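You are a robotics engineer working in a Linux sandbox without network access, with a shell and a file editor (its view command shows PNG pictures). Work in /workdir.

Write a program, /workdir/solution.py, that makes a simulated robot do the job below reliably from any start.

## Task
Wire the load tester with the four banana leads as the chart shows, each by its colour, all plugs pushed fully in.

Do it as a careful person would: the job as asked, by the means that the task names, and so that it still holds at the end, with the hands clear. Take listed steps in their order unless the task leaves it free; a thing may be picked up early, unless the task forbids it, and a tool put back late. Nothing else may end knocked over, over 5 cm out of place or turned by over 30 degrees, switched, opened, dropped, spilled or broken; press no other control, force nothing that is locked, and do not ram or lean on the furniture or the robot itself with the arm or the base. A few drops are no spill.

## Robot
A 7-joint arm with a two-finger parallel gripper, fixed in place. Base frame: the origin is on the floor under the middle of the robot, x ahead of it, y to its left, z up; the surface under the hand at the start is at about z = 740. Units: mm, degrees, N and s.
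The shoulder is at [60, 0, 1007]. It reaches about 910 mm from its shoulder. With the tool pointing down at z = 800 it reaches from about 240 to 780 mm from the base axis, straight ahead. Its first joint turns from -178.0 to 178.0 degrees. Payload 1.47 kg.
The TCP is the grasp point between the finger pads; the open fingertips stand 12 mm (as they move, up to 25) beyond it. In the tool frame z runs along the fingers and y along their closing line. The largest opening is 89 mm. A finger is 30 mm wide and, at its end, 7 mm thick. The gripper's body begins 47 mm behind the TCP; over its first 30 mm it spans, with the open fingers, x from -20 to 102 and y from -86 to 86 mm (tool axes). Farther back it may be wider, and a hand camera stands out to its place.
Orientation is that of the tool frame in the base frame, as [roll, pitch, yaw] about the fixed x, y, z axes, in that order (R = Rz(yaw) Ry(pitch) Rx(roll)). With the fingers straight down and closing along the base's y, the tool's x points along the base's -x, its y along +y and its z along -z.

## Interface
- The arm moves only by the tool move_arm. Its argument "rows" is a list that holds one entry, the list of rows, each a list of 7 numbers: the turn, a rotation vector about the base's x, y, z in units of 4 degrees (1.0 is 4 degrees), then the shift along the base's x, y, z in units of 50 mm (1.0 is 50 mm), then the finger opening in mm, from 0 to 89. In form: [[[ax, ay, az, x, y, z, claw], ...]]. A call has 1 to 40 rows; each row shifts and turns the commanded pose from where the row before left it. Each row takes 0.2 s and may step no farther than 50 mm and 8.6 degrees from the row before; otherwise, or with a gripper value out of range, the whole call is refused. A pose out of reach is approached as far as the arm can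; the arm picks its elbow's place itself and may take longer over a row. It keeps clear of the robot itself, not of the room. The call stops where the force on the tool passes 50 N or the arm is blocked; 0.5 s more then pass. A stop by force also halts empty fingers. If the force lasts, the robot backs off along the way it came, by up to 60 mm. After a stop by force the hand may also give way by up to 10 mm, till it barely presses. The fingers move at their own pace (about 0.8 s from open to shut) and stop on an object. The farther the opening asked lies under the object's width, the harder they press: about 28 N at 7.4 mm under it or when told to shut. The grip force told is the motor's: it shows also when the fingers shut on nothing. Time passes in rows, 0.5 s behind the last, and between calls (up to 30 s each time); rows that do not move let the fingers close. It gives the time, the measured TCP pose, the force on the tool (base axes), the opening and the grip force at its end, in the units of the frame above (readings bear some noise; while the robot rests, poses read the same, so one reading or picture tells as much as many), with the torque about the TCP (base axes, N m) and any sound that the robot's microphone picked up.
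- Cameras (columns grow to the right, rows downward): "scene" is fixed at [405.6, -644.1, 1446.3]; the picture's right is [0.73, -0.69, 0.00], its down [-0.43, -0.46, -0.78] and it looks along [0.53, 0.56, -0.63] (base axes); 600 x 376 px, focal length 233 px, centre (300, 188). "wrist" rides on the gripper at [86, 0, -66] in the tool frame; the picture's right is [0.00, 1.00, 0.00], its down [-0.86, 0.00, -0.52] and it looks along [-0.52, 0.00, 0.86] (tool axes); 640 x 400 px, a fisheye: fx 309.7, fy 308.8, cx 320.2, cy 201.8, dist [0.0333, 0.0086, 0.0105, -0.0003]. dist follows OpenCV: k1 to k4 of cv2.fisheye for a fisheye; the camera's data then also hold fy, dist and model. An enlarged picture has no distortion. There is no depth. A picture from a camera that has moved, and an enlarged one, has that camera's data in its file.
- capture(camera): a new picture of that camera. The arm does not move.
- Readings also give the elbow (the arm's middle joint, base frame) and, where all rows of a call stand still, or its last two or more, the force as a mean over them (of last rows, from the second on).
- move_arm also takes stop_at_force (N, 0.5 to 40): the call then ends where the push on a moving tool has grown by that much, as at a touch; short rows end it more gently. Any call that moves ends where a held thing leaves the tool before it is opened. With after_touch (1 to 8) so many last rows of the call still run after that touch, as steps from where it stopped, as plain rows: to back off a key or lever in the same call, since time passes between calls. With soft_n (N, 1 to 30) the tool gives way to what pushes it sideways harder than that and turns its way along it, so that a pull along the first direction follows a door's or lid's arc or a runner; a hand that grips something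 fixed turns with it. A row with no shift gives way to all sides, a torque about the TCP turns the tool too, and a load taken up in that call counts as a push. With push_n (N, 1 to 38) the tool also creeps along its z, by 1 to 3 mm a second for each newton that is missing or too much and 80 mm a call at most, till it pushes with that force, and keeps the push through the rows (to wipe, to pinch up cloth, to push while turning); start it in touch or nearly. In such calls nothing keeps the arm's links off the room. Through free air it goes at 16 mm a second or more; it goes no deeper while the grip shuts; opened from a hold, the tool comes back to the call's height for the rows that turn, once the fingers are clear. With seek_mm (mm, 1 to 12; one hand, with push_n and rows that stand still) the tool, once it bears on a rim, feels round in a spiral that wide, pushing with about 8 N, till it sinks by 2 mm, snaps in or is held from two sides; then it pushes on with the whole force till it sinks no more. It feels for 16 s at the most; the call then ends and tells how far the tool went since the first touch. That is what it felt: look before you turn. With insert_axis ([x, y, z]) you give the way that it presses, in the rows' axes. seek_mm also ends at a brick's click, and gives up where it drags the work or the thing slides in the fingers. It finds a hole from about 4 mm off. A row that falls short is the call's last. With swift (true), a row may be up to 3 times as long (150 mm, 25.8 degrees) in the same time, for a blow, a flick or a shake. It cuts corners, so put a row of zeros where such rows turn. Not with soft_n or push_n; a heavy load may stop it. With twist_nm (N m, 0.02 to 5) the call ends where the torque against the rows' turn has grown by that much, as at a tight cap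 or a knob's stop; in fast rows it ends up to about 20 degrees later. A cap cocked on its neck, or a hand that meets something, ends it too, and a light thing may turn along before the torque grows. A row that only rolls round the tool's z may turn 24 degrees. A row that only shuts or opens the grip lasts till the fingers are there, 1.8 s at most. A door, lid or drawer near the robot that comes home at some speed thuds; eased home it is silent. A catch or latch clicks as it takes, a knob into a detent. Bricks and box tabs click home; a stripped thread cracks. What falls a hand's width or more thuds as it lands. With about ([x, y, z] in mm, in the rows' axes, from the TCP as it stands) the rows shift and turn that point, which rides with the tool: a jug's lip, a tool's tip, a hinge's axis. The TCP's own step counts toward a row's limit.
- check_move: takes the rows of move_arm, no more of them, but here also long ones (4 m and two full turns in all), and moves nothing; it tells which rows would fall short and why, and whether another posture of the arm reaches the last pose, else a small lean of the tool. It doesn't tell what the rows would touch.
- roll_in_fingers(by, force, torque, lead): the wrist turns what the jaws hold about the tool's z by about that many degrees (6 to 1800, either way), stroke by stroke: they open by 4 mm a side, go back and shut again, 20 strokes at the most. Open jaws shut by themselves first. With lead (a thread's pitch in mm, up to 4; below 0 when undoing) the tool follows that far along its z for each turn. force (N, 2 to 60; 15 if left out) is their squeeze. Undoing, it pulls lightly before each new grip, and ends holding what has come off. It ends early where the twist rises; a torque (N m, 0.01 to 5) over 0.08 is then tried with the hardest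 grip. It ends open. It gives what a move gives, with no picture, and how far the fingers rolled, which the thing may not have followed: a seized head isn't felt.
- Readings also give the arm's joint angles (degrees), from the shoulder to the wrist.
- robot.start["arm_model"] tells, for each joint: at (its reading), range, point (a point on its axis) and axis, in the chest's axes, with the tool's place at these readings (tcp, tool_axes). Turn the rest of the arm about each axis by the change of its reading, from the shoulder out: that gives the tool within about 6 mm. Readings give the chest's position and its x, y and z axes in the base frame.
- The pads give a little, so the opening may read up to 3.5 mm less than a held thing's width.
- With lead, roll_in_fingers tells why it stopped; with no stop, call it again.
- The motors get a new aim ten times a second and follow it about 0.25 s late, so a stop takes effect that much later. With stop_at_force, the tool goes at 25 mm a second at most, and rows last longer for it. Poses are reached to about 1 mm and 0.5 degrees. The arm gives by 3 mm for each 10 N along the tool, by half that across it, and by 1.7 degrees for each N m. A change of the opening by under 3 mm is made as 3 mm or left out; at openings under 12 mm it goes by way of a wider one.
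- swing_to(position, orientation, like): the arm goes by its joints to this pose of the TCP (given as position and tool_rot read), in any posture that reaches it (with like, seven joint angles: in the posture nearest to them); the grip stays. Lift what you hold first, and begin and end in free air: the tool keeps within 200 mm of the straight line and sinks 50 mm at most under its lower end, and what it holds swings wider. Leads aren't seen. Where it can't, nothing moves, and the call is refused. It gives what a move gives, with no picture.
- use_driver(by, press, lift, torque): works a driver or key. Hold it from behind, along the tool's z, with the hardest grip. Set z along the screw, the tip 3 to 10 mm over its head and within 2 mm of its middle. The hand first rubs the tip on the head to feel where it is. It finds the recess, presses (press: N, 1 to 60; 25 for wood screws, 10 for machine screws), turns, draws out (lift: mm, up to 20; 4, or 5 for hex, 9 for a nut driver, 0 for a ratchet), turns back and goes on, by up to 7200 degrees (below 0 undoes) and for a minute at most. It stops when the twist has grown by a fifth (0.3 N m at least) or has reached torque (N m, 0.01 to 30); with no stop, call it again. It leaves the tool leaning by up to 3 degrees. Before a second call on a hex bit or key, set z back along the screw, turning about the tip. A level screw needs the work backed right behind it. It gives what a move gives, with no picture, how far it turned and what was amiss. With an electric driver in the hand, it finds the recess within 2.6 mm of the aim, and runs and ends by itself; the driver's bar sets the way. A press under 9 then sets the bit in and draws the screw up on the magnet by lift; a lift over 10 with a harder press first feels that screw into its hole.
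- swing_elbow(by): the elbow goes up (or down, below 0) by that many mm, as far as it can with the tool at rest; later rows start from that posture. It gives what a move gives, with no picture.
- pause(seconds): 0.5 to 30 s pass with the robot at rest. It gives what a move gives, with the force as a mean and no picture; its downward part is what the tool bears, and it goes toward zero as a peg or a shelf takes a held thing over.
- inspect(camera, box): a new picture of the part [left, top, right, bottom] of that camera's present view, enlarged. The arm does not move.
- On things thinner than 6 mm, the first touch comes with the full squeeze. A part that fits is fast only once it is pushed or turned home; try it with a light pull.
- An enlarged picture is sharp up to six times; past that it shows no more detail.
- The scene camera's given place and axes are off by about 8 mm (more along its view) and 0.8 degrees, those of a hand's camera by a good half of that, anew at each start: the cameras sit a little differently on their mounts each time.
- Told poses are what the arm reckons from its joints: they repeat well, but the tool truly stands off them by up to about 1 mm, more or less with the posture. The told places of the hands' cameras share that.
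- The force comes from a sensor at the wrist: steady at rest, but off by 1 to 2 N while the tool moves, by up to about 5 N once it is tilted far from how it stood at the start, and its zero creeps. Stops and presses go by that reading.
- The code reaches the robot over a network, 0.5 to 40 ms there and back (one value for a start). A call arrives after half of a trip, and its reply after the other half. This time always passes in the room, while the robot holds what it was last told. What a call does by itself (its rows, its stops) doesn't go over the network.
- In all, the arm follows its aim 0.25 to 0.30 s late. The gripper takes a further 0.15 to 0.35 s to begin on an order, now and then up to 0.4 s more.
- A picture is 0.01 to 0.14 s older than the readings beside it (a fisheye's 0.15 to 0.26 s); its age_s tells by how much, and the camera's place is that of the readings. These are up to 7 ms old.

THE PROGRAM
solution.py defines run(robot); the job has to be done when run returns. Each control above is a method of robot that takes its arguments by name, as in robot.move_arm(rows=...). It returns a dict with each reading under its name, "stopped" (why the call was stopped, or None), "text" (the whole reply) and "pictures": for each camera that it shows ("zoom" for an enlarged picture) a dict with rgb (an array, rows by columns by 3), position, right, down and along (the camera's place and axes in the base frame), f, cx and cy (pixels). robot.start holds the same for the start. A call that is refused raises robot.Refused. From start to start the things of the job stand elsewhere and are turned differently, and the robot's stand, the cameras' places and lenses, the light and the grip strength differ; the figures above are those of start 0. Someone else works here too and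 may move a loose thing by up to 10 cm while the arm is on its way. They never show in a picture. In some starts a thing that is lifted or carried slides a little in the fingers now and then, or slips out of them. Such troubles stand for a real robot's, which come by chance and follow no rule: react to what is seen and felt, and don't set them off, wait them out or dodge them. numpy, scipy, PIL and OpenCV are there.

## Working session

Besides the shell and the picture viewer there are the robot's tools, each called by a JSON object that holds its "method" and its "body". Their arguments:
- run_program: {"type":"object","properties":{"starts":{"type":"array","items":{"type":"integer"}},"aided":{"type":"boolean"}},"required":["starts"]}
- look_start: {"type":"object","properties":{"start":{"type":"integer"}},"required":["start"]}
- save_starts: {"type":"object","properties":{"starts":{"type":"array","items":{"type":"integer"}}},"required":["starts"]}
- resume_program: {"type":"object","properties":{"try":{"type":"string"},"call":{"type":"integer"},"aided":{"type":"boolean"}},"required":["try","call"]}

Start 0 reads:
clock: 0.0
position: [250.9, 321.6, 1056.3]
tool_rot: [-180.0, 0.0, 180.0]
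force: [0.0, 0.0, 0.0]
wrist_torque: [0.0, 0.0, 0.0]
grip_width: 88.8
grip_force: 0.1
joint angles: [59.4, -20.4, -0.2, 122.7, -0.1, 77.8, -120.7]
elbow: [33.0, -46.1, 1300.1]
chest position: [0.1, -0.0, 1006.8]
chest axes: [[1.0, 0.0, 0.0], [0.0, 1.0, 0.0], [0.0, 0.0, 1.0]]
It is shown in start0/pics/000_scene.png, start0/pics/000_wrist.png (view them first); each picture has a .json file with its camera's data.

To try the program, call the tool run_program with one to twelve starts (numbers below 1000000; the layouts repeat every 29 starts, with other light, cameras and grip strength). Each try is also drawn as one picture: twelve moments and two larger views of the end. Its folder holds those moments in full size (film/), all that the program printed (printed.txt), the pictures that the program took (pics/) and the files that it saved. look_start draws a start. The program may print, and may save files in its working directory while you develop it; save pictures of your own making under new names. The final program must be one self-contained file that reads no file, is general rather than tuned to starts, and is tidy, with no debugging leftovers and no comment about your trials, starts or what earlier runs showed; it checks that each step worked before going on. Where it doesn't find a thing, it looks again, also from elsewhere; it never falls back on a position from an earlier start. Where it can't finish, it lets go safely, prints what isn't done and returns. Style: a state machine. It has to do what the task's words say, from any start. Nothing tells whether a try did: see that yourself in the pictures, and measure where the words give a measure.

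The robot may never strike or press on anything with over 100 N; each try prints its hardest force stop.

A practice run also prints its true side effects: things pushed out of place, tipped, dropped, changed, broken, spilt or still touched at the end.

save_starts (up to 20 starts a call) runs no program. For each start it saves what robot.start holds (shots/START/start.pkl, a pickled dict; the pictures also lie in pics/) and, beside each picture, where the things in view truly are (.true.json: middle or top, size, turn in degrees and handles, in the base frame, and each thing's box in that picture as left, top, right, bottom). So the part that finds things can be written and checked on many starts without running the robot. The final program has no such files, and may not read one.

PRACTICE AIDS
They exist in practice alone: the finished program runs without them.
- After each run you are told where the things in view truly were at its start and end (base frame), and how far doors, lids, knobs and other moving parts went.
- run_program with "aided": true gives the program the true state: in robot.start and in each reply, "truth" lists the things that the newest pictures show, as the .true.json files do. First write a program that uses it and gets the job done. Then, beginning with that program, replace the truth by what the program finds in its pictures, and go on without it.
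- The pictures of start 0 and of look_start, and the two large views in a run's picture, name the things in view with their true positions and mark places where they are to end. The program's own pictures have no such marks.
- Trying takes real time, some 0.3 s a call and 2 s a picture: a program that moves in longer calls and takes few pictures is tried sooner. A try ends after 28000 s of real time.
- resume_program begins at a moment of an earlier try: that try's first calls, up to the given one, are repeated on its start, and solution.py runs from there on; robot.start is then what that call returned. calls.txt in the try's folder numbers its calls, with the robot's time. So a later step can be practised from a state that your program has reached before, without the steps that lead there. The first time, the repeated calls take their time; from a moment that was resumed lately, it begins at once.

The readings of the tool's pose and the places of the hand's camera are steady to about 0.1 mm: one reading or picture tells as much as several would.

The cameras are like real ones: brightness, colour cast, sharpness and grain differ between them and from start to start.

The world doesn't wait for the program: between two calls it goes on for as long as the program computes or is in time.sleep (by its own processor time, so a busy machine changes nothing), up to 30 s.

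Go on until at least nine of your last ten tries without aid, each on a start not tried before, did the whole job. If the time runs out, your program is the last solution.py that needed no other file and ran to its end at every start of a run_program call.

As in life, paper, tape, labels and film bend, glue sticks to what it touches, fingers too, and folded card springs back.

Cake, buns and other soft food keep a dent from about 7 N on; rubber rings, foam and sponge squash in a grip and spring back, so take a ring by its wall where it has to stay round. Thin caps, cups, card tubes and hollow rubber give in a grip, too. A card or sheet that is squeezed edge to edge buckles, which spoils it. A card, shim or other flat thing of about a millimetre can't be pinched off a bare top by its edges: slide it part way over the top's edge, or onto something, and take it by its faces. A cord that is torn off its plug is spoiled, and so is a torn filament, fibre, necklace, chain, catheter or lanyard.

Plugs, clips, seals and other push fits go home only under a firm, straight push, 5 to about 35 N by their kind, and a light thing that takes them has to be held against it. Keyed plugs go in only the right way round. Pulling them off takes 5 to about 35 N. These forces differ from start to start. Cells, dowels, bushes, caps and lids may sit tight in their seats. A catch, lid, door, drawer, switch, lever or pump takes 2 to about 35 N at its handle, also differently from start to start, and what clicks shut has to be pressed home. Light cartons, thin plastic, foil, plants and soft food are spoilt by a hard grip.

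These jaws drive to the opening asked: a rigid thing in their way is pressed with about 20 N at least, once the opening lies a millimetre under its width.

```bash
cd /workdir; ls -laR . | head -50; cat start0/pics/*.json; nproc; python3 -c "import cv2,scipy,numpy;print(cv2.__version__,scipy.__version__,numpy.__version__)"
```

```text
.:
total 16
drwxr-xr-x  4 agent agent 4096 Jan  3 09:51 .
drwxr-xr-x 22 root  root  4096 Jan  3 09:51 ..
drwxr-xr-x  2 agent agent 4096 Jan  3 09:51 pics
drwxr-xr-x  3 agent agent 4096 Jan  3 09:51 start0

./pics:
total 8
drwxr-xr-x 2 agent agent 4096 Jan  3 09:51 .
drwxr-xr-x 4 agent agent 4096 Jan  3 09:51 ..

./start0:
total 12
drwxr-xr-x 3 agent agent 4096 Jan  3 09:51 .
drwxr-xr-x 4 agent agent 4096 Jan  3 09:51 ..
drwxr-xr-x 2 agent agent 4096 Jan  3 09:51 pics

./start0/pics:
total 680
drwxr-xr-x 2 agent agent   4096 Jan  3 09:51 .
drwxr-xr-x 3 agent agent   4096 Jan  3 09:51 ..
-rw-r--r-- 1 agent agent    197 Jan  1  1970 000_scene.json
-rw-r--r-- 1 agent agent 308032 Jan  1  1970 000_scene.png
-rw-r--r-- 1 agent agent    265 Jan  1  1970 000_wrist.json
-rw-r--r-- 1 agent agent 364868 Jan  1  1970 000_wrist.png
{"position": [405.6, -644.1, 1446.3], "right": [0.7271, -0.6865, 0.0], "down": [-0.4331, -0.4588, -0.7759], "along": [0.5326, 0.5642, -0.6309], "f": 232.6, "cx": 300.0, "cy": 188.0, "age_s": 0.041}{"position": [164.1, 322.3, 1121.8], "right": [-0.0012, 1.0, 0.0003], "down": [0.8566, 0.0008, 0.516], "along": [0.516, 0.0008, -0.8566], "f": 309.7, "cx": 320.2, "cy": 201.8, "fy": 308.8, "dist": [0.0333, 0.0086, 0.0105, -0.0003], "model": "fisheye", "age_s": 0.2}2
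4.12.0 1.16.1 2.3.5
```

View /workdir/start0/pics/000_scene.png

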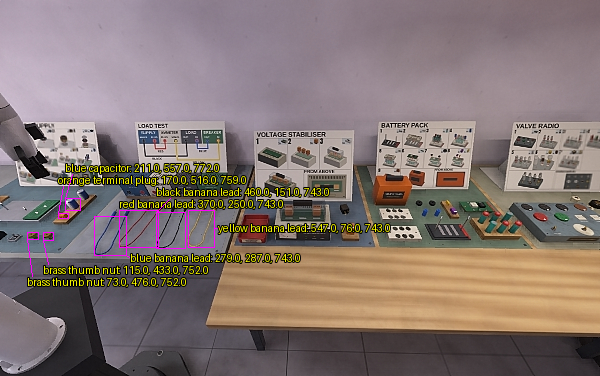

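View /workdir/start0/pics/000_wrist.png

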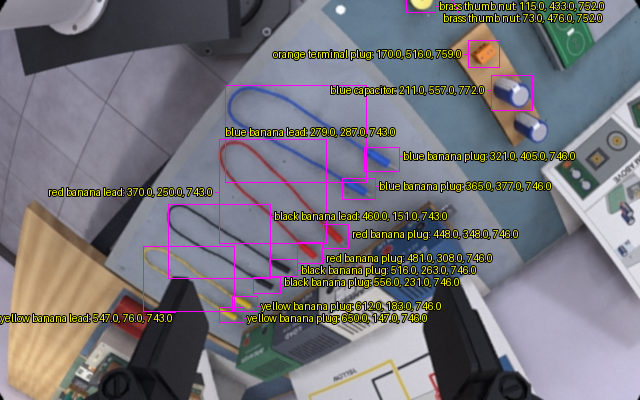

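{"method": "save_starts", "body": {"starts": [0,1,2,3,4,5,6,7,8,9,10,11,12,13,14]}}

```text
shots/0: start.pkl, pics/000_scene.true.json, pics/000_wrist.true.json
shots/1: start.pkl, pics/000_scene.true.json, pics/000_wrist.true.json
shots/2: start.pkl, pics/000_scene.true.json, pics/000_wrist.true.json
shots/3: start.pkl, pics/000_scene.true.json, pics/000_wrist.true.json
shots/4: start.pkl, pics/000_scene.true.json, pics/000_wrist.true.json
shots/5: start.pkl, pics/000_scene.true.json, pics/000_wrist.true.json
shots/6: start.pkl, pics/000_scene.true.json, pics/000_wrist.true.json
shots/7: start.pkl, pics/000_scene.true.json, pics/000_wrist.true.json
shots/8: start.pkl, pics/000_scene.true.json, pics/000_wrist.true.json
shots/9: start.pkl, pics/000_scene.true.json, pics/000_wrist.true.json
shots/10: start.pkl, pics/000_scene.true.json, pics/000_wrist.true.json
shots/11: start.pkl, pics/000_scene.true.json, pics/000_wrist.true.json
shots/12: start.pkl, pics/000_scene.true.json, pics/000_wrist.true.json
shots/13: start.pkl, pics/000_scene.true.json, pics/000_wrist.true.json
shots/14: start.pkl, pics/000_scene.true.json, pics/000_wrist.true.json
```

{"method": "look_start", "body": {"start": 1}}

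```text
clock: 0.0
position: [252.1, 290.1, 1054.3]
tool_rot: [180.0, 0.0, 180.0]
force: [0.0, 0.0, 0.0]
wrist_torque: [0.0, 0.0, 0.0]
grip_width: 88.7
grip_force: 0.1
joint angles: [56.5, -25.6, 0.0, 127.2, 0.0, 78.4, -123.5]
elbow: [15.9, -66.0, 1293.9]
chest position: [-0.0, 0.1, 1007.0]
chest axes: [[1.0, 0.0, 0.0], [0.0, 1.0, 0.0], [0.0, 0.0, 1.0]]
pictures: runs/002_start1/pics/000_scene.png, runs/002_start1/pics/000_wrist.png
```

```bash
cd /workdir; ls -R shots/0; cat shots/0/pics/000_scene.true.json; echo; cat shots/0/pics/000_wrist.true.json; python3 -c "
import pickle
d=pickle.load(open('shots/0/start.pkl','rb'))
for k,v in d.items():
    if k=='pictures':
        for c,p in v.items(): print(c,{a:(b if a!='rgb' else b.shape) for a,b in p.items()})
    else: print(k,v)
"
```

```text
shots/0:
pics
start.pkl

shots/0/pics:
000_scene.json
000_scene.png
000_scene.true.json
000_wrist.json
000_wrist.png
000_wrist.true.json
{"time_s": 0.0, "things": [{"name": "blue banana lead", "centre": [279.0, 287.0, 743.0], "corners": [[225.0, 230.0, 742.0], [258.0, 209.0, 742.0], [352.0, 355.0, 746.0], [308.0, 383.0, 746.0]], "top_z": 746.0, "box": [94, 216, 126, 255]}, {"name": "blue banana plug", "centre": [321.0, 405.0, 746.0], "size": [12.0, 12.0, 56.0], "yaw": 148.0, "tilt": 90, "foot_top_z": [740.0, 752.0]}, {"name": "blue banana plug", "centre": [365.0, 377.0, 746.0], "size": [12.0, 12.0, 56.0], "yaw": 148.0, "tilt": 90, "foot_top_z": [740.0, 752.0]}, {"name": "red banana lead", "centre": [370.0, 250.0, 743.0], "corners": [[316.0, 187.0, 742.0], [461.0, 291.0, 746.0], [428.0, 331.0, 746.0], [297.0, 214.0, 742.0]], "top_z": 746.0, "box": [119, 210, 158, 247]}, {"name": "red banana plug", "centre": [448.0, 348.0, 746.0], "size": [12.0, 12.0, 56.0], "yaw": 130.0, "tilt": 90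, "foot_top_z": [740.0, 752.0]}, {"name": "red banana plug", "centre": [481.0, 308.0, 746.0], "size": [12.0, 12.0, 56.0], "yaw": 130.0, "tilt": 90, "foot_top_z": [740.0, 752.0]}, {"name": "black banana lead", "centre": [460.0, 151.0, 743.0], "corners": [[395.0, 105.0, 742.0], [429.0, 81.0, 742.0], [540.0, 210.0, 746.0], [499.0, 243.0, 746.0]], "top_z": 746.0, "box": [156, 212, 185, 248]}, {"name": "black banana plug", "centre": [516.0, 263.0, 746.0], "size": [12.0, 12.0, 56.0], "yaw": 142.0, "tilt": 90, "foot_top_z": [740.0, 752.0]}, {"name": "black banana plug", "centre": [556.0, 231.0, 746.0], "size": [12.0, 12.0, 56.0], "yaw": 142.0, "tilt": 90, "foot_top_z": [740.0, 752.0]}, {"name": "yellow banana lead", "centre": [547.0, 76.0, 743.0], "corners": [[484.0, 31.0, 742.0], [511.0, 4.0, 742.0], [632.0, 128.0, 746.0], [594.0, 164.0, 746.0]], "top_z": 746.0, "box": [188, 210, 214, 247]}, {"name": "yellow banana plug", "centre": [612.0, 183.0, 746.0], "size": [12.0, 12.0, 56.0], "yaw": 137.0, "tilt": 90, "foot_top_z": [740.0, 752.0]}, {"name": "yellow banana plug", "centre": [650.0, 147.0, 746.0], "size": [12.0, 12.0, 56.0], "yaw": 137.0, "tilt": 90, "foot_top_z": [740.0, 752.0]}, {"name": "brass thumb nut", "centre": [115.0, 433.0, 752.0], "size": [25.0, 25.0, 24.0], "yaw": 135.0, "tilt": 0, "foot_top_z": [740.0, 764.0], "box": [43, 232, 53, 240]}, {"name": "orange terminal plug", "centre": [170.0, 516.0, 759.0], "size": [24.0, 14.0, 25.0], "yaw": 135.0, "tilt": 0, "foot_top_z": [747.0, 772.0], "box": [58, 213, 68, 218]}, {"name": "blue capacitor", "centre": [211.0, 557.0, 772.0], "size": [30.0, 30.0, 48.0], "yaw": 135.0, "tilt": 0, "foot_top_z": [747.0, 796.0], "box": [65, 198, 80, 210]}, {"name": "brass thumb nut", "centre": [73.0, 476.0, 752.0], "size": [25.0, 25.0, 24.0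], "yaw": 135.0, "tilt": 0, "foot_top_z": [740.0, 764.0], "box": [27, 232, 38, 239]}]}
{"time_s": 0.0, "things": [{"name": "blue banana lead", "centre": [279.0, 287.0, 743.0], "corners": [[225.0, 230.0, 742.0], [258.0, 209.0, 742.0], [352.0, 355.0, 746.0], [308.0, 383.0, 746.0]], "top_z": 746.0, "box": [225, 85, 366, 182]}, {"name": "blue banana plug", "centre": [321.0, 405.0, 746.0], "size": [12.0, 12.0, 56.0], "yaw": 148.0, "tilt": 90, "foot_top_z": [740.0, 752.0], "box": [364, 147, 399, 171]}, {"name": "blue banana plug", "centre": [365.0, 377.0, 746.0], "size": [12.0, 12.0, 56.0], "yaw": 148.0, "tilt": 90, "foot_top_z": [740.0, 752.0], "box": [342, 178, 375, 199]}, {"name": "red banana lead", "centre": [370.0, 250.0, 743.0], "corners": [[316.0, 187.0, 742.0], [461.0, 291.0, 746.0], [428.0, 331.0, 746.0], [297.0, 214.0, 742.0]], "top_z": 746.0, "box": [219, 139, 326, 243]}, {"name": "red banana plug", "centre": [448.0, 348.0, 746.0], "size": [12.0, 12.0, 56.0], "yaw": 130.0, "tilt": 90, "foot_top_z": [740.0, 752.0], "box": [323, 224, 348, 248]}, {"name": "red banana plug", "centre": [481.0, 308.0, 746.0], "size": [12.0, 12.0, 56.0], "yaw": 130.0, "tilt": 90, "foot_top_z": [740.0, 752.0], "box": [297, 242, 322, 263]}, {"name": "black banana lead", "centre": [460.0, 151.0, 743.0], "corners": [[395.0, 105.0, 742.0], [429.0, 81.0, 742.0], [540.0, 210.0, 746.0], [499.0, 243.0, 746.0]], "top_z": 746.0, "box": [168, 204, 270, 278]}, {"name": "black banana plug", "centre": [516.0, 263.0, 746.0], "size": [12.0, 12.0, 56.0], "yaw": 142.0, "tilt": 90, "foot_top_z": [740.0, 752.0], "box": [269, 259, 297, 276]}, {"name": "black banana plug", "centre": [556.0, 231.0, 746.0], "size": [12.0, 12.0, 56.0], "yaw": 142.0, "tilt": 90, "foot_top_z": [740.0, 752.0], "box": [253, 277, 280, 293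]}, {"name": "yellow banana lead", "centre": [547.0, 76.0, 743.0], "corners": [[484.0, 31.0, 742.0], [511.0, 4.0, 742.0], [632.0, 128.0, 746.0], [594.0, 164.0, 746.0]], "top_z": 746.0, "box": [143, 246, 234, 311]}, {"name": "yellow banana plug", "centre": [612.0, 183.0, 746.0], "size": [12.0, 12.0, 56.0], "yaw": 137.0, "tilt": 90, "foot_top_z": [740.0, 752.0], "box": [232, 296, 257, 311]}, {"name": "yellow banana plug", "centre": [650.0, 147.0, 746.0], "size": [12.0, 12.0, 56.0], "yaw": 137.0, "tilt": 90, "foot_top_z": [740.0, 752.0], "box": [219, 307, 243, 322]}, {"name": "brass thumb nut", "centre": [115.0, 433.0, 752.0], "size": [25.0, 25.0, 24.0], "yaw": 135.0, "tilt": 0, "foot_top_z": [740.0, 764.0], "box": [406, -15, 435, 12]}, {"name": "orange terminal plug", "centre": [170.0, 516.0, 759.0], "size": [24.0, 14.0, 25.0], "yaw": 135.0, "tilt": 0, "foot_top_z": [747.0, 772.0], "box": [468, 40, 499, 67]}, {"name": "blue capacitor", "centre": [211.0, 557.0, 772.0], "size": [30.0, 30.0, 48.0], "yaw": 135.0, "tilt": 0, "foot_top_z": [747.0, 796.0], "box": [491, 75, 532, 110]}, {"name": "brass thumb nut", "centre": [73.0, 476.0, 752.0], "size": [25.0, 25.0, 24.0], "yaw": 135.0, "tilt": 0, "foot_top_z": [740.0, 764.0], "box": [443, -48, 474, -19]}]}stopped None
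text clock: 0.0
position: [250.9, 321.6, 1056.3]
tool_rot: [-180.0, 0.0, 180.0]
force: [0.0, 0.0, 0.0]
wrist_torque: [0.0, 0.0, 0.0]
grip_width: 88.8
grip_force: 0.1
joint angles: [59.4, -20.4, -0.2, 122.7, -0.1, 77.8, -120.7]
elbow: [33.0, -46.1, 1300.1]
chest position: [0.1, -0.0, 1006.8]
chest axes: [[1.0, 0.0, 0.0], [0.0, 1.0, 0.0], [0.0, 0.0, 1.0]]
clock 0.0
position [250.9, 321.6, 1056.3]
tool_rot [-180.0, 0.0, 180.0]
force [0.0, 0.0, 0.0]
wrist_torque [0.0, 0.0, 0.0]
grip_width 88.8
grip_force 0.1
joint angles [59.4, -20.4, -0.2, 122.7, -0.1, 77.8, -120.7]
elbow [33.0, -46.1, 1300.1]
chest position [0.1, -0.0, 1006.8]
chest axes [[1.0, 0.0, 0.0], [0.0, 1.0, 0.0], [0.0, 0.0, 1.0]]
scene {'position': array([ 405.6, -644.1, 1446.3]), 'right': array([ 0.7271, -0.6865,  0.    ]), 'down': array([-0.4331, -0.4588, -0.7759]), 'along': array([ 0.5326,  0.5642, -0.6309]), 'f': 232.6, 'cx': 300.0, 'cy': 188.0, 'age_s': 0.041, 'rgb': (376, 600, 3)}
wrist {'position': array([ 164.1,  322.3, 1121.8]), 'right': array([-1.2e-03,  1.0e+00,  3.0e-04]), 'down': array([8.566e-01, 8.000e-04, 5.160e-01]), 'along': array([ 5.160e-01,  8.000e-04, -8.566e-01]), 'f': 309.7, 'cx': 320.2, 'cy': 201.8, 'fy': 308.8, 'dist': array([ 0.0333,  0.0086,  0.0105, -0.0003]), 'model': 'fisheye', 'age_s': 0.2, 'rgb': (400, 640, 3)}
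arm_model {'at': [59.45, -20.44, -0.16, 122.68, -0.06, 77.75, -120.73], 'range': [[-175.0, 175.0], [-116.0, 118.0], [-175.0, 175.0], [-3.0, 181.0], [-175.0, 175.0], [-95.0, 178.0], [-175.0, 175.0]], 'point': [[60.0, 0.0, 0.0], [60.0, 0.0, 0.0], [8.0, -88.1, 274.6], [33.1, -45.8, 292.9], [212.4, 256.1, 296.0], [212.4, 256.1, 296.0], [251.2, 321.4, 199.0]], 'axis': [[0.0, 0.0, 1.0], [-0.8612, 0.5083, 0.0], [-0.1775, -0.3007, 0.937], [-0.8598, 0.5106, 0.001], [0.4988, 0.8404, -0.212], [-0.8599, 0.5104, -0.0001], [0.0001, 0.0, -1.0]], 'slides': [False, False, False, False, False, False, False], 'tcp': [251.2, 321.5, 49.2], 'tool_axes': [[-1.0, -0.0008, -0.0001], [-0.0008, 1.0, 0.0], [0.0001, 0.0, -1.0]]}
```

View /workdir/runs/002_start1/pics/000_scene.png

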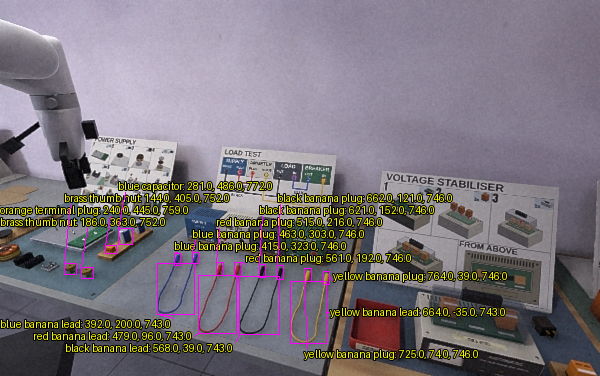

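View /workdir/runs/002_start1/pics/000_wrist.png

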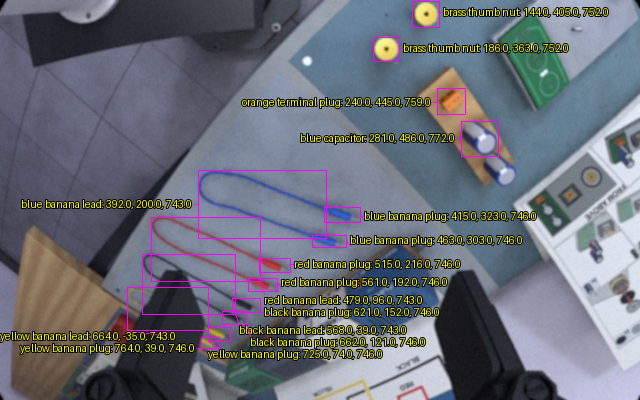

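{"method": "save_starts", "body": {"starts": [15,16,17,18]}}

```text
shots/15: start.pkl, pics/000_scene.true.json, pics/000_wrist.true.json
shots/16: start.pkl, pics/000_scene.true.json, pics/000_wrist.true.json
shots/17: start.pkl, pics/000_scene.true.json, pics/000_wrist.true.json
shots/18: start.pkl, pics/000_scene.true.json, pics/000_wrist.true.json
```

```bash
cd /workdir; mkdir -p v; cat > mont.py <<'E'
import pickle,numpy as np,cv2,json
ims=[];iw=[]
for s in range(19):
    d=pickle.load(open(f'shots/{s}/start.pkl','rb'))
    a=d['scene'];
    print(s,d['position'],d['tool_rot'],d['joint angles'],a['position'],a['f'],a['rgb'].shape,d['wrist']['f'],d['wrist']['rgb'].shape)
    t=json.load(open(f'shots/{s}/pics/000_scene.true.json'))['things']
    print('    ',[(x['name'][:3],x['centre'],x['yaw']) for x in t if 'banana plug' in x['name']], set(x['name'] for x in t if 'banana' not in x['name']))
    im=cv2.resize(a['rgb'],(600,376)).copy();cv2.putText(im,str(s),(10,30),0,1,(255,255,0),2);ims.append(im)
    im=d['wrist']['rgb'].copy();cv2.putText(im,str(s),(10,30),0,1,(255,255,0),2);iw.append(im)
for n,L in (('s',ims),('w',iw)):
  for k in range(2):
    M=np.vstack([np.hstack(L[k*9+r*3:k*9+r*3+3]) for r in range(3)])
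    cv2.imwrite(f'v/m{n}{k}.png',M[...,::-1])
E
python3 mont.py
```

```text
Traceback (most recent call last):
  File "/workdir/mont.py", line 5, in <module>
    a=d['scene'];
      ~^^^^^^^^^
KeyError: 'scene'
```

View /workdir/v/ms0.png

```text
The path /workdir/v/ms0.png does not exist. Please provide a valid path.
```

View /workdir/v/mw0.png

```text
The path /workdir/v/mw0.png does not exist. Please provide a valid path.
```

```bash
cd /workdir; sed -i "s/d\['scene'\]/d['pictures']['scene']/g; s/d\['wrist'\]/d['pictures']['wrist']/g" mont.py; python3 mont.py
```

```text
0 [250.9, 321.6, 1056.3] [-180.0, 0.0, 180.0] [59.4, -20.4, -0.2, 122.7, -0.1, 77.8, -120.7] [ 405.6 -644.1 1446.3] 232.6 (376, 600, 3) 309.7 (400, 640, 3)
     [('blu', [321.0, 405.0, 746.0], 148.0), ('blu', [365.0, 377.0, 746.0], 148.0), ('red', [448.0, 348.0, 746.0], 130.0), ('red', [481.0, 308.0, 746.0], 130.0), ('bla', [516.0, 263.0, 746.0], 142.0), ('bla', [556.0, 231.0, 746.0], 142.0), ('yel', [612.0, 183.0, 746.0], 137.0), ('yel', [650.0, 147.0, 746.0], 137.0)] {'brass thumb nut', 'blue capacitor', 'orange terminal plug'}
1 [252.1, 290.1, 1054.3] [180.0, 0.0, 180.0] [56.5, -25.6, 0.0, 127.2, 0.0, 78.4, -123.5] [ 404.6 -491.6 1288.8] 293.1 (376, 600, 3) 309.7 (400, 640, 3)
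     [('blu', [415.0, 323.0, 746.0], 158.0), ('blu', [463.0, 303.0, 746.0], 158.0), ('red', [515.0, 216.0, 746.0], 151.0), ('red', [561.0, 192.0, 746.0], 151.0), ('bla', [621.0, 152.0, 746.0], 143.0), ('bla', [662.0, 121.0, 746.0], 143.0), ('yel', [725.0, 74.0, 746.0], 139.0), ('yel', [764.0, 39.0, 746.0], 139.0)] {'brass thumb nut', 'blue capacitor', 'orange terminal plug'}
2 [359.7, 143.2, 1110.2] [180.0, -0.1, 179.9] [66.0, -32.7, -28.2, 118.8, -14.7, 90.6, -138.4] [  54.8  494.8 1285.3] 201.9 (376, 600, 3) 309.7 (400, 640, 3)
     [('blu', [84.0, 440.0, 746.0], 153.0), ('blu', [130.0, 416.0, 746.0], 153.0), ('red', [152.0, 518.0, 746.0], 176.0), ('red', [204.0, 514.0, 746.0], 176.0), ('bla', [280.0, 495.0, 746.0], -179.0), ('bla', [332.0, 496.0, 746.0], -179.0), ('yel', [475.0, 517.0, 746.0], -176.0), ('yel', [526.0, 521.0, 746.0], -176.0)] set()
3 [374.4, 114.7, 1114.7] [180.0, 0.0, -180.0] [68.8, -34.6, -33.1, 117.4, -18.1, 92.5, -140.2] [  56.9 -642.5 1290.3] 262.2 (376, 600, 3) 309.7 (400, 640, 3)
     [('blu', [355.0, 399.0, 746.0], 157.0), ('blu', [406.0, 385.0, 746.0], 152.0), ('red', [470.0, 302.0, 746.0], 124.0), ('red', [492.0, 264.0, 746.0], 121.0), ('bla', [540.0, 251.0, 746.0], 118.0), ('bla', [564.0, 205.0, 746.0], 118.0), ('yel', [604.0, 163.0, 746.0], 122.0), ('yel', [632.0, 118.0, 746.0], 122.0)] set()
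4 [219.7, -381.4, 1028.2] [179.9, 0.0, -180.0] [-67.5, -12.5, 0.2, 120.1, 0.0, 72.5, 112.7] [ 398.8 -493.2 1285.1] 270.9 (376, 600, 3) 309.7 (400, 640, 3)
     [('blu', [494.0, 62.0, 746.0], -58.0), ('blu', [497.0, 22.0, 747.0], -84.0), ('red', [468.0, -102.0, 746.0], 69.0), ('red', [444.0, -147.0, 746.0], 64.0), ('bla', [497.0, -215.0, 746.0], 97.0), ('bla', [504.0, -267.0, 746.0], 97.0), ('yel', [491.0, -337.0, 746.0], 82.0), ('yel', [484.0, -388.0, 746.0], 82.0)] {'orange relay', 'clear cover', 'red scrap tray'}
5 [374.2, -333.4, 1060.3] [-180.0, 0.0, -179.9] [-45.3, -4.2, -1.4, 106.3, -0.1, 77.9, 133.3] [ 405.2  492.5 1287.9] 245.7 (376, 600, 3) 309.7 (400, 640, 3)
     [('blu', [465.0, 37.0, 746.0], 111.0), ('blu', [462.0, -18.0, 746.0], 103.0), ('red', [503.0, -76.0, 746.0], 73.0), ('red', [485.0, -124.0, 746.0], 83.0), ('bla', [480.0, -220.0, 746.0], 88.0), ('bla', [478.0, -272.0, 746.0], 88.0), ('yel', [457.0, -312.0, 746.0], 102.0), ('yel', [468.0, -363.0, 746.0], 102.0)] {'orange relay', 'red scrap tray'}
6 [170.5, 394.5, 1062.9] [-180.0, 0.0, 180.0] [74.1, -13.5, 0.2, 115.4, 0.1, 78.1, -105.7] [ 405.4 -641.3 1290.6] 271.0 (376, 600, 3) 309.7 (400, 640, 3)
     [('blu', [401.0, 452.0, 746.0], 129.0), ('blu', [434.0, 412.0, 746.0], 129.0), ('red', [477.0, 344.0, 746.0], 146.0), ('red', [521.0, 315.0, 746.0], 146.0), ('bla', [566.0, 300.0, 746.0], 139.0), ('bla', [605.0, 265.0, 746.0], 139.0), ('yel', [591.0, 174.0, 746.0], 115.0), ('yel', [607.0, 128.0, 746.0], 108.0)] {'brass thumb nut', 'blue capacitor', 'orange terminal plug'}
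7 [417.3, -31.6, 1034.9] [-179.9, 0.1, -180.0] [73.2, -51.9, -53.2, 125.5, -39.1, 91.5, -147.5] [ 398.4  645.8 1443.6] 211.7 (376, 600, 3) 309.7 (400, 640, 3)
     [('blu', [387.0, 366.0, 746.0], 148.0), ('blu', [431.0, 339.0, 746.0], 148.0), ('red', [507.0, 323.0, 746.0], 136.0), ('red', [544.0, 286.0, 746.0], 136.0), ('bla', [610.0, 250.0, 746.0], 129.0), ('bla', [643.0, 210.0, 746.0], 129.0), ('yel', [642.0, 118.0, 746.0], 114.0), ('yel', [663.0, 70.0, 746.0], 114.0)] set()
8 [382.2, 365.0, 1022.7] [-180.0, 0.0, 180.0] [46.2, 1.7, 2.5, 105.8, -0.1, 72.5, -131.4] [ 226.6 -642.6 1289.4] 267.1 (376, 600, 3) 309.7 (400, 640, 3)
     [('blu', [378.0, 322.0, 746.0], 162.0), ('blu', [427.0, 306.0, 746.0], 162.0), ('red', [502.0, 365.0, 746.0], 128.0), ('red', [534.0, 324.0, 746.0], 128.0), ('bla', [617.0, 236.0, 746.0], 135.0), ('bla', [654.0, 199.0, 746.0], 135.0), ('yel', [670.0, 163.0, 746.0], 130.0)] {'brass thumb nut', 'capacitor block', 'blue capacitor', 'orange terminal plug'}
9 [287.5, 305.3, 1045.2] [179.9, -0.1, 179.8] [52.7, -19.2, 0.5, 123.4, 0.3, 75.7, -126.7] [ 402.6 -640.3 1290.2] 252.8 (376, 600, 3) 309.7 (400, 640, 3)
     [('blu', [386.0, 308.0, 746.0], 138.0), ('blu', [428.0, 269.0, 746.0], 134.0), ('red', [482.0, 341.0, 746.0], 136.0), ('red', [533.0, 314.0, 746.0], 135.0), ('bla', [576.0, 263.0, 746.0], 139.0), ('bla', [615.0, 229.0, 746.0], 139.0), ('yel', [673.0, 167.0, 746.0], 117.0), ('yel', [696.0, 121.0, 746.0], 117.0)] {'brass thumb nut', 'blue capacitor', 'orange terminal plug'}
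10 [214.2, 340.1, 1073.4] [-179.9, 0.0, 180.0] [63.4, -20.4, 1.8, 119.9, 0.6, 80.6, -115.1] [  57.2  645.7 1286.6] 246.5 (376, 600, 3) 309.7 (400, 640, 3)
     [('blu', [396.0, 419.0, 746.0], 117.0), ('blu', [419.0, 372.0, 746.0], 117.0), ('red', [467.0, 327.0, 746.0], 104.0), ('red', [480.0, 277.0, 746.0], 104.0), ('bla', [539.0, 239.0, 746.0], 134.0), ('bla', [565.0, 252.0, 746.0], 147.0), ('yel', [613.0, 188.0, 746.0], 108.0), ('yel', [625.0, 130.0, 746.0], 115.0)] {'brass thumb nut', 'blue capacitor', 'orange terminal plug'}
11 [116.7, 490.4, 1058.5] [-180.0, 0.0, 180.0] [83.2, 2.8, 0.3, 98.6, 0.0, 78.6, -96.6] [ 398.9 -641.8 1446.7] 310.1 (376, 600, 3) 309.7 (400, 640, 3)
     [('blu', [270.0, 399.0, 746.0], 162.0), ('blu', [319.0, 382.0, 746.0], 162.0), ('red', [436.0, 357.0, 746.0], 141.0), ('red', [476.0, 325.0, 746.0], 141.0), ('bla', [478.0, 261.0, 746.0], 125.0), ('bla', [508.0, 219.0, 746.0], 125.0), ('yel', [583.0, 154.0, 746.0], 147.0), ('yel', [627.0, 126.0, 746.0], 147.0)] {'brass thumb nut', 'blue capacitor', 'orange terminal plug'}
12 [341.4, 149.1, 1059.0] [-180.0, 0.0, -180.0] [62.6, -35.8, -25.3, 130.2, -14.6, 83.1, -136.6] [ 396.3 -495.1 1444.5] 230.3 (376, 600, 3) 309.7 (400, 640, 3)
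     [('blu', [328.0, 434.0, 746.0], 119.0), ('blu', [353.0, 389.0, 746.0], 119.0), ('red', [434.0, 305.0, 746.0], 122.0), ('red', [448.0, 264.0, 746.0], 126.0), ('bla', [492.0, 229.0, 746.0], 109.0), ('bla', [513.0, 181.0, 746.0], 109.0), ('yel', [557.0, 157.0, 746.0], 146.0), ('yel', [600.0, 128.0, 746.0], 146.0)] set()
13 [303.0, 285.8, 1031.0] [-179.9, 0.0, -179.8] [48.5, -20.0, 1.0, 126.4, 0.3, 73.7, -130.8] [ 219.   642.8 1285.5] 226.9 (376, 600, 3) 309.7 (400, 640, 3)
     [('blu', [295.0, 466.0, 746.0], 153.0), ('blu', [342.0, 442.0, 746.0], 152.0), ('red', [420.0, 359.0, 746.0], 116.0), ('red', [451.0, 321.0, 746.0], 112.0), ('bla', [499.0, 258.0, 746.0], 133.0), ('bla', [534.0, 220.0, 746.0], 133.0), ('yel', [625.0, 174.0, 746.0], 137.0), ('yel', [663.0, 139.0, 746.0], 137.0)] {'brass thumb nut', 'capacitor block', 'blue capacitor', 'orange terminal plug'}
14 [297.5, 371.4, 1076.6] [-180.0, 0.0, -180.0] [56.5, -7.4, 0.9, 107.1, 0.1, 80.4, -122.7] [  53.4 -640.6 1449.8] 233.8 (376, 600, 3) 309.7 (400, 640, 3)
     [('blu', [418.0, 378.0, 746.0], 127.0), ('blu', [450.0, 336.0, 746.0], 127.0), ('red', [467.0, 253.0, 746.0], 138.0), ('red', [505.0, 218.0, 746.0], 138.0), ('bla', [575.0, 184.0, 746.0], 136.0), ('bla', [613.0, 148.0, 746.0], 136.0), ('yel', [625.0, 97.0, 746.0], 140.0)] {'brass thumb nut', 'capacitor block', 'blue capacitor', 'orange terminal plug'}
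15 [420.3, 146.8, 1042.8] [180.0, 0.0, -180.0] [86.6, -31.5, -51.0, 121.1, -24.3, 80.9, -135.8] [ 222.3  493.7 1284.9] 256.2 (376, 600, 3) 309.7 (400, 640, 3)
     [('blu', [379.0, 480.0, 746.0], 125.0), ('blu', [409.0, 437.0, 746.0], 125.0), ('red', [452.0, 384.0, 746.0], 107.0), ('red', [467.0, 334.0, 746.0], 107.0), ('bla', [532.0, 262.0, 746.0], 156.0), ('bla', [580.0, 241.0, 746.0], 156.0), ('yel', [689.0, 187.0, 746.0], 127.0), ('yel', [720.0, 145.0, 746.0], 127.0)] set()
16 [249.9, 404.0, 1089.0] [-180.0, 0.0, -180.0] [63.6, -6.2, 1.1, 103.7, 0.1, 82.4, -115.3] [  55.3 -491.3 1290.6] 303.3 (376, 600, 3) 309.7 (400, 640, 3)
     [('blu', [459.0, 384.0, 746.0], 156.0), ('blu', [507.0, 363.0, 746.0], 156.0), ('red', [557.0, 260.0, 746.0], 142.0), ('red', [598.0, 228.0, 746.0], 142.0), ('bla', [654.0, 207.0, 746.0], 142.0), ('bla', [695.0, 175.0, 746.0], 142.0), ('yel', [739.0, 84.0, 746.0], 159.0), ('yel', [788.0, 66.0, 746.0], 159.0)] {'brass thumb nut', 'blue capacitor', 'orange terminal plug'}
17 [433.4, 89.7, 1072.7] [180.0, 0.1, -180.0] [87.3, -38.7, -52.9, 116.4, -30.0, 89.4, -138.3] [  58.5  494.5 1290.4] 226.2 (376, 600, 3) 309.7 (400, 640, 3)
     [('blu', [501.0, -75.0, 746.0], 88.0), ('blu', [499.0, -127.0, 746.0], 88.0), ('red', [497.0, -199.0, 746.0], 106.0), ('red', [507.0, -250.0, 746.0], 105.0), ('bla', [443.0, -327.0, 746.0], -65.0), ('bla', [456.0, -375.0, 747.0], -98.0), ('yel', [470.0, -403.0, 746.0], 116.0), ('yel', [493.0, -450.0, 746.0], 116.0)] {'brass thumb nut', 'blue capacitor', 'orange terminal plug'}
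18 [429.8, 276.0, 1086.3] [179.9, 0.0, 179.9] [36.7, -3.3, 0.0, 101.1, 0.0, 82.2, -143.2] [ 226.8 -642.9 1449.4] 284.1 (376, 600, 3) 309.7 (400, 640, 3)
     [('blu', [373.0, 523.0, 746.0], 161.0), ('blu', [424.0, 508.0, 746.0], 157.0), ('red', [468.0, 480.0, 746.0], 133.0), ('red', [495.0, 436.0, 746.0], 133.0), ('bla', [516.0, 344.0, 746.0], 116.0), ('bla', [539.0, 298.0, 746.0], 116.0), ('yel', [659.0, 255.0, 746.0], 141.0), ('yel', [700.0, 222.0, 746.0], 141.0)] set()
```

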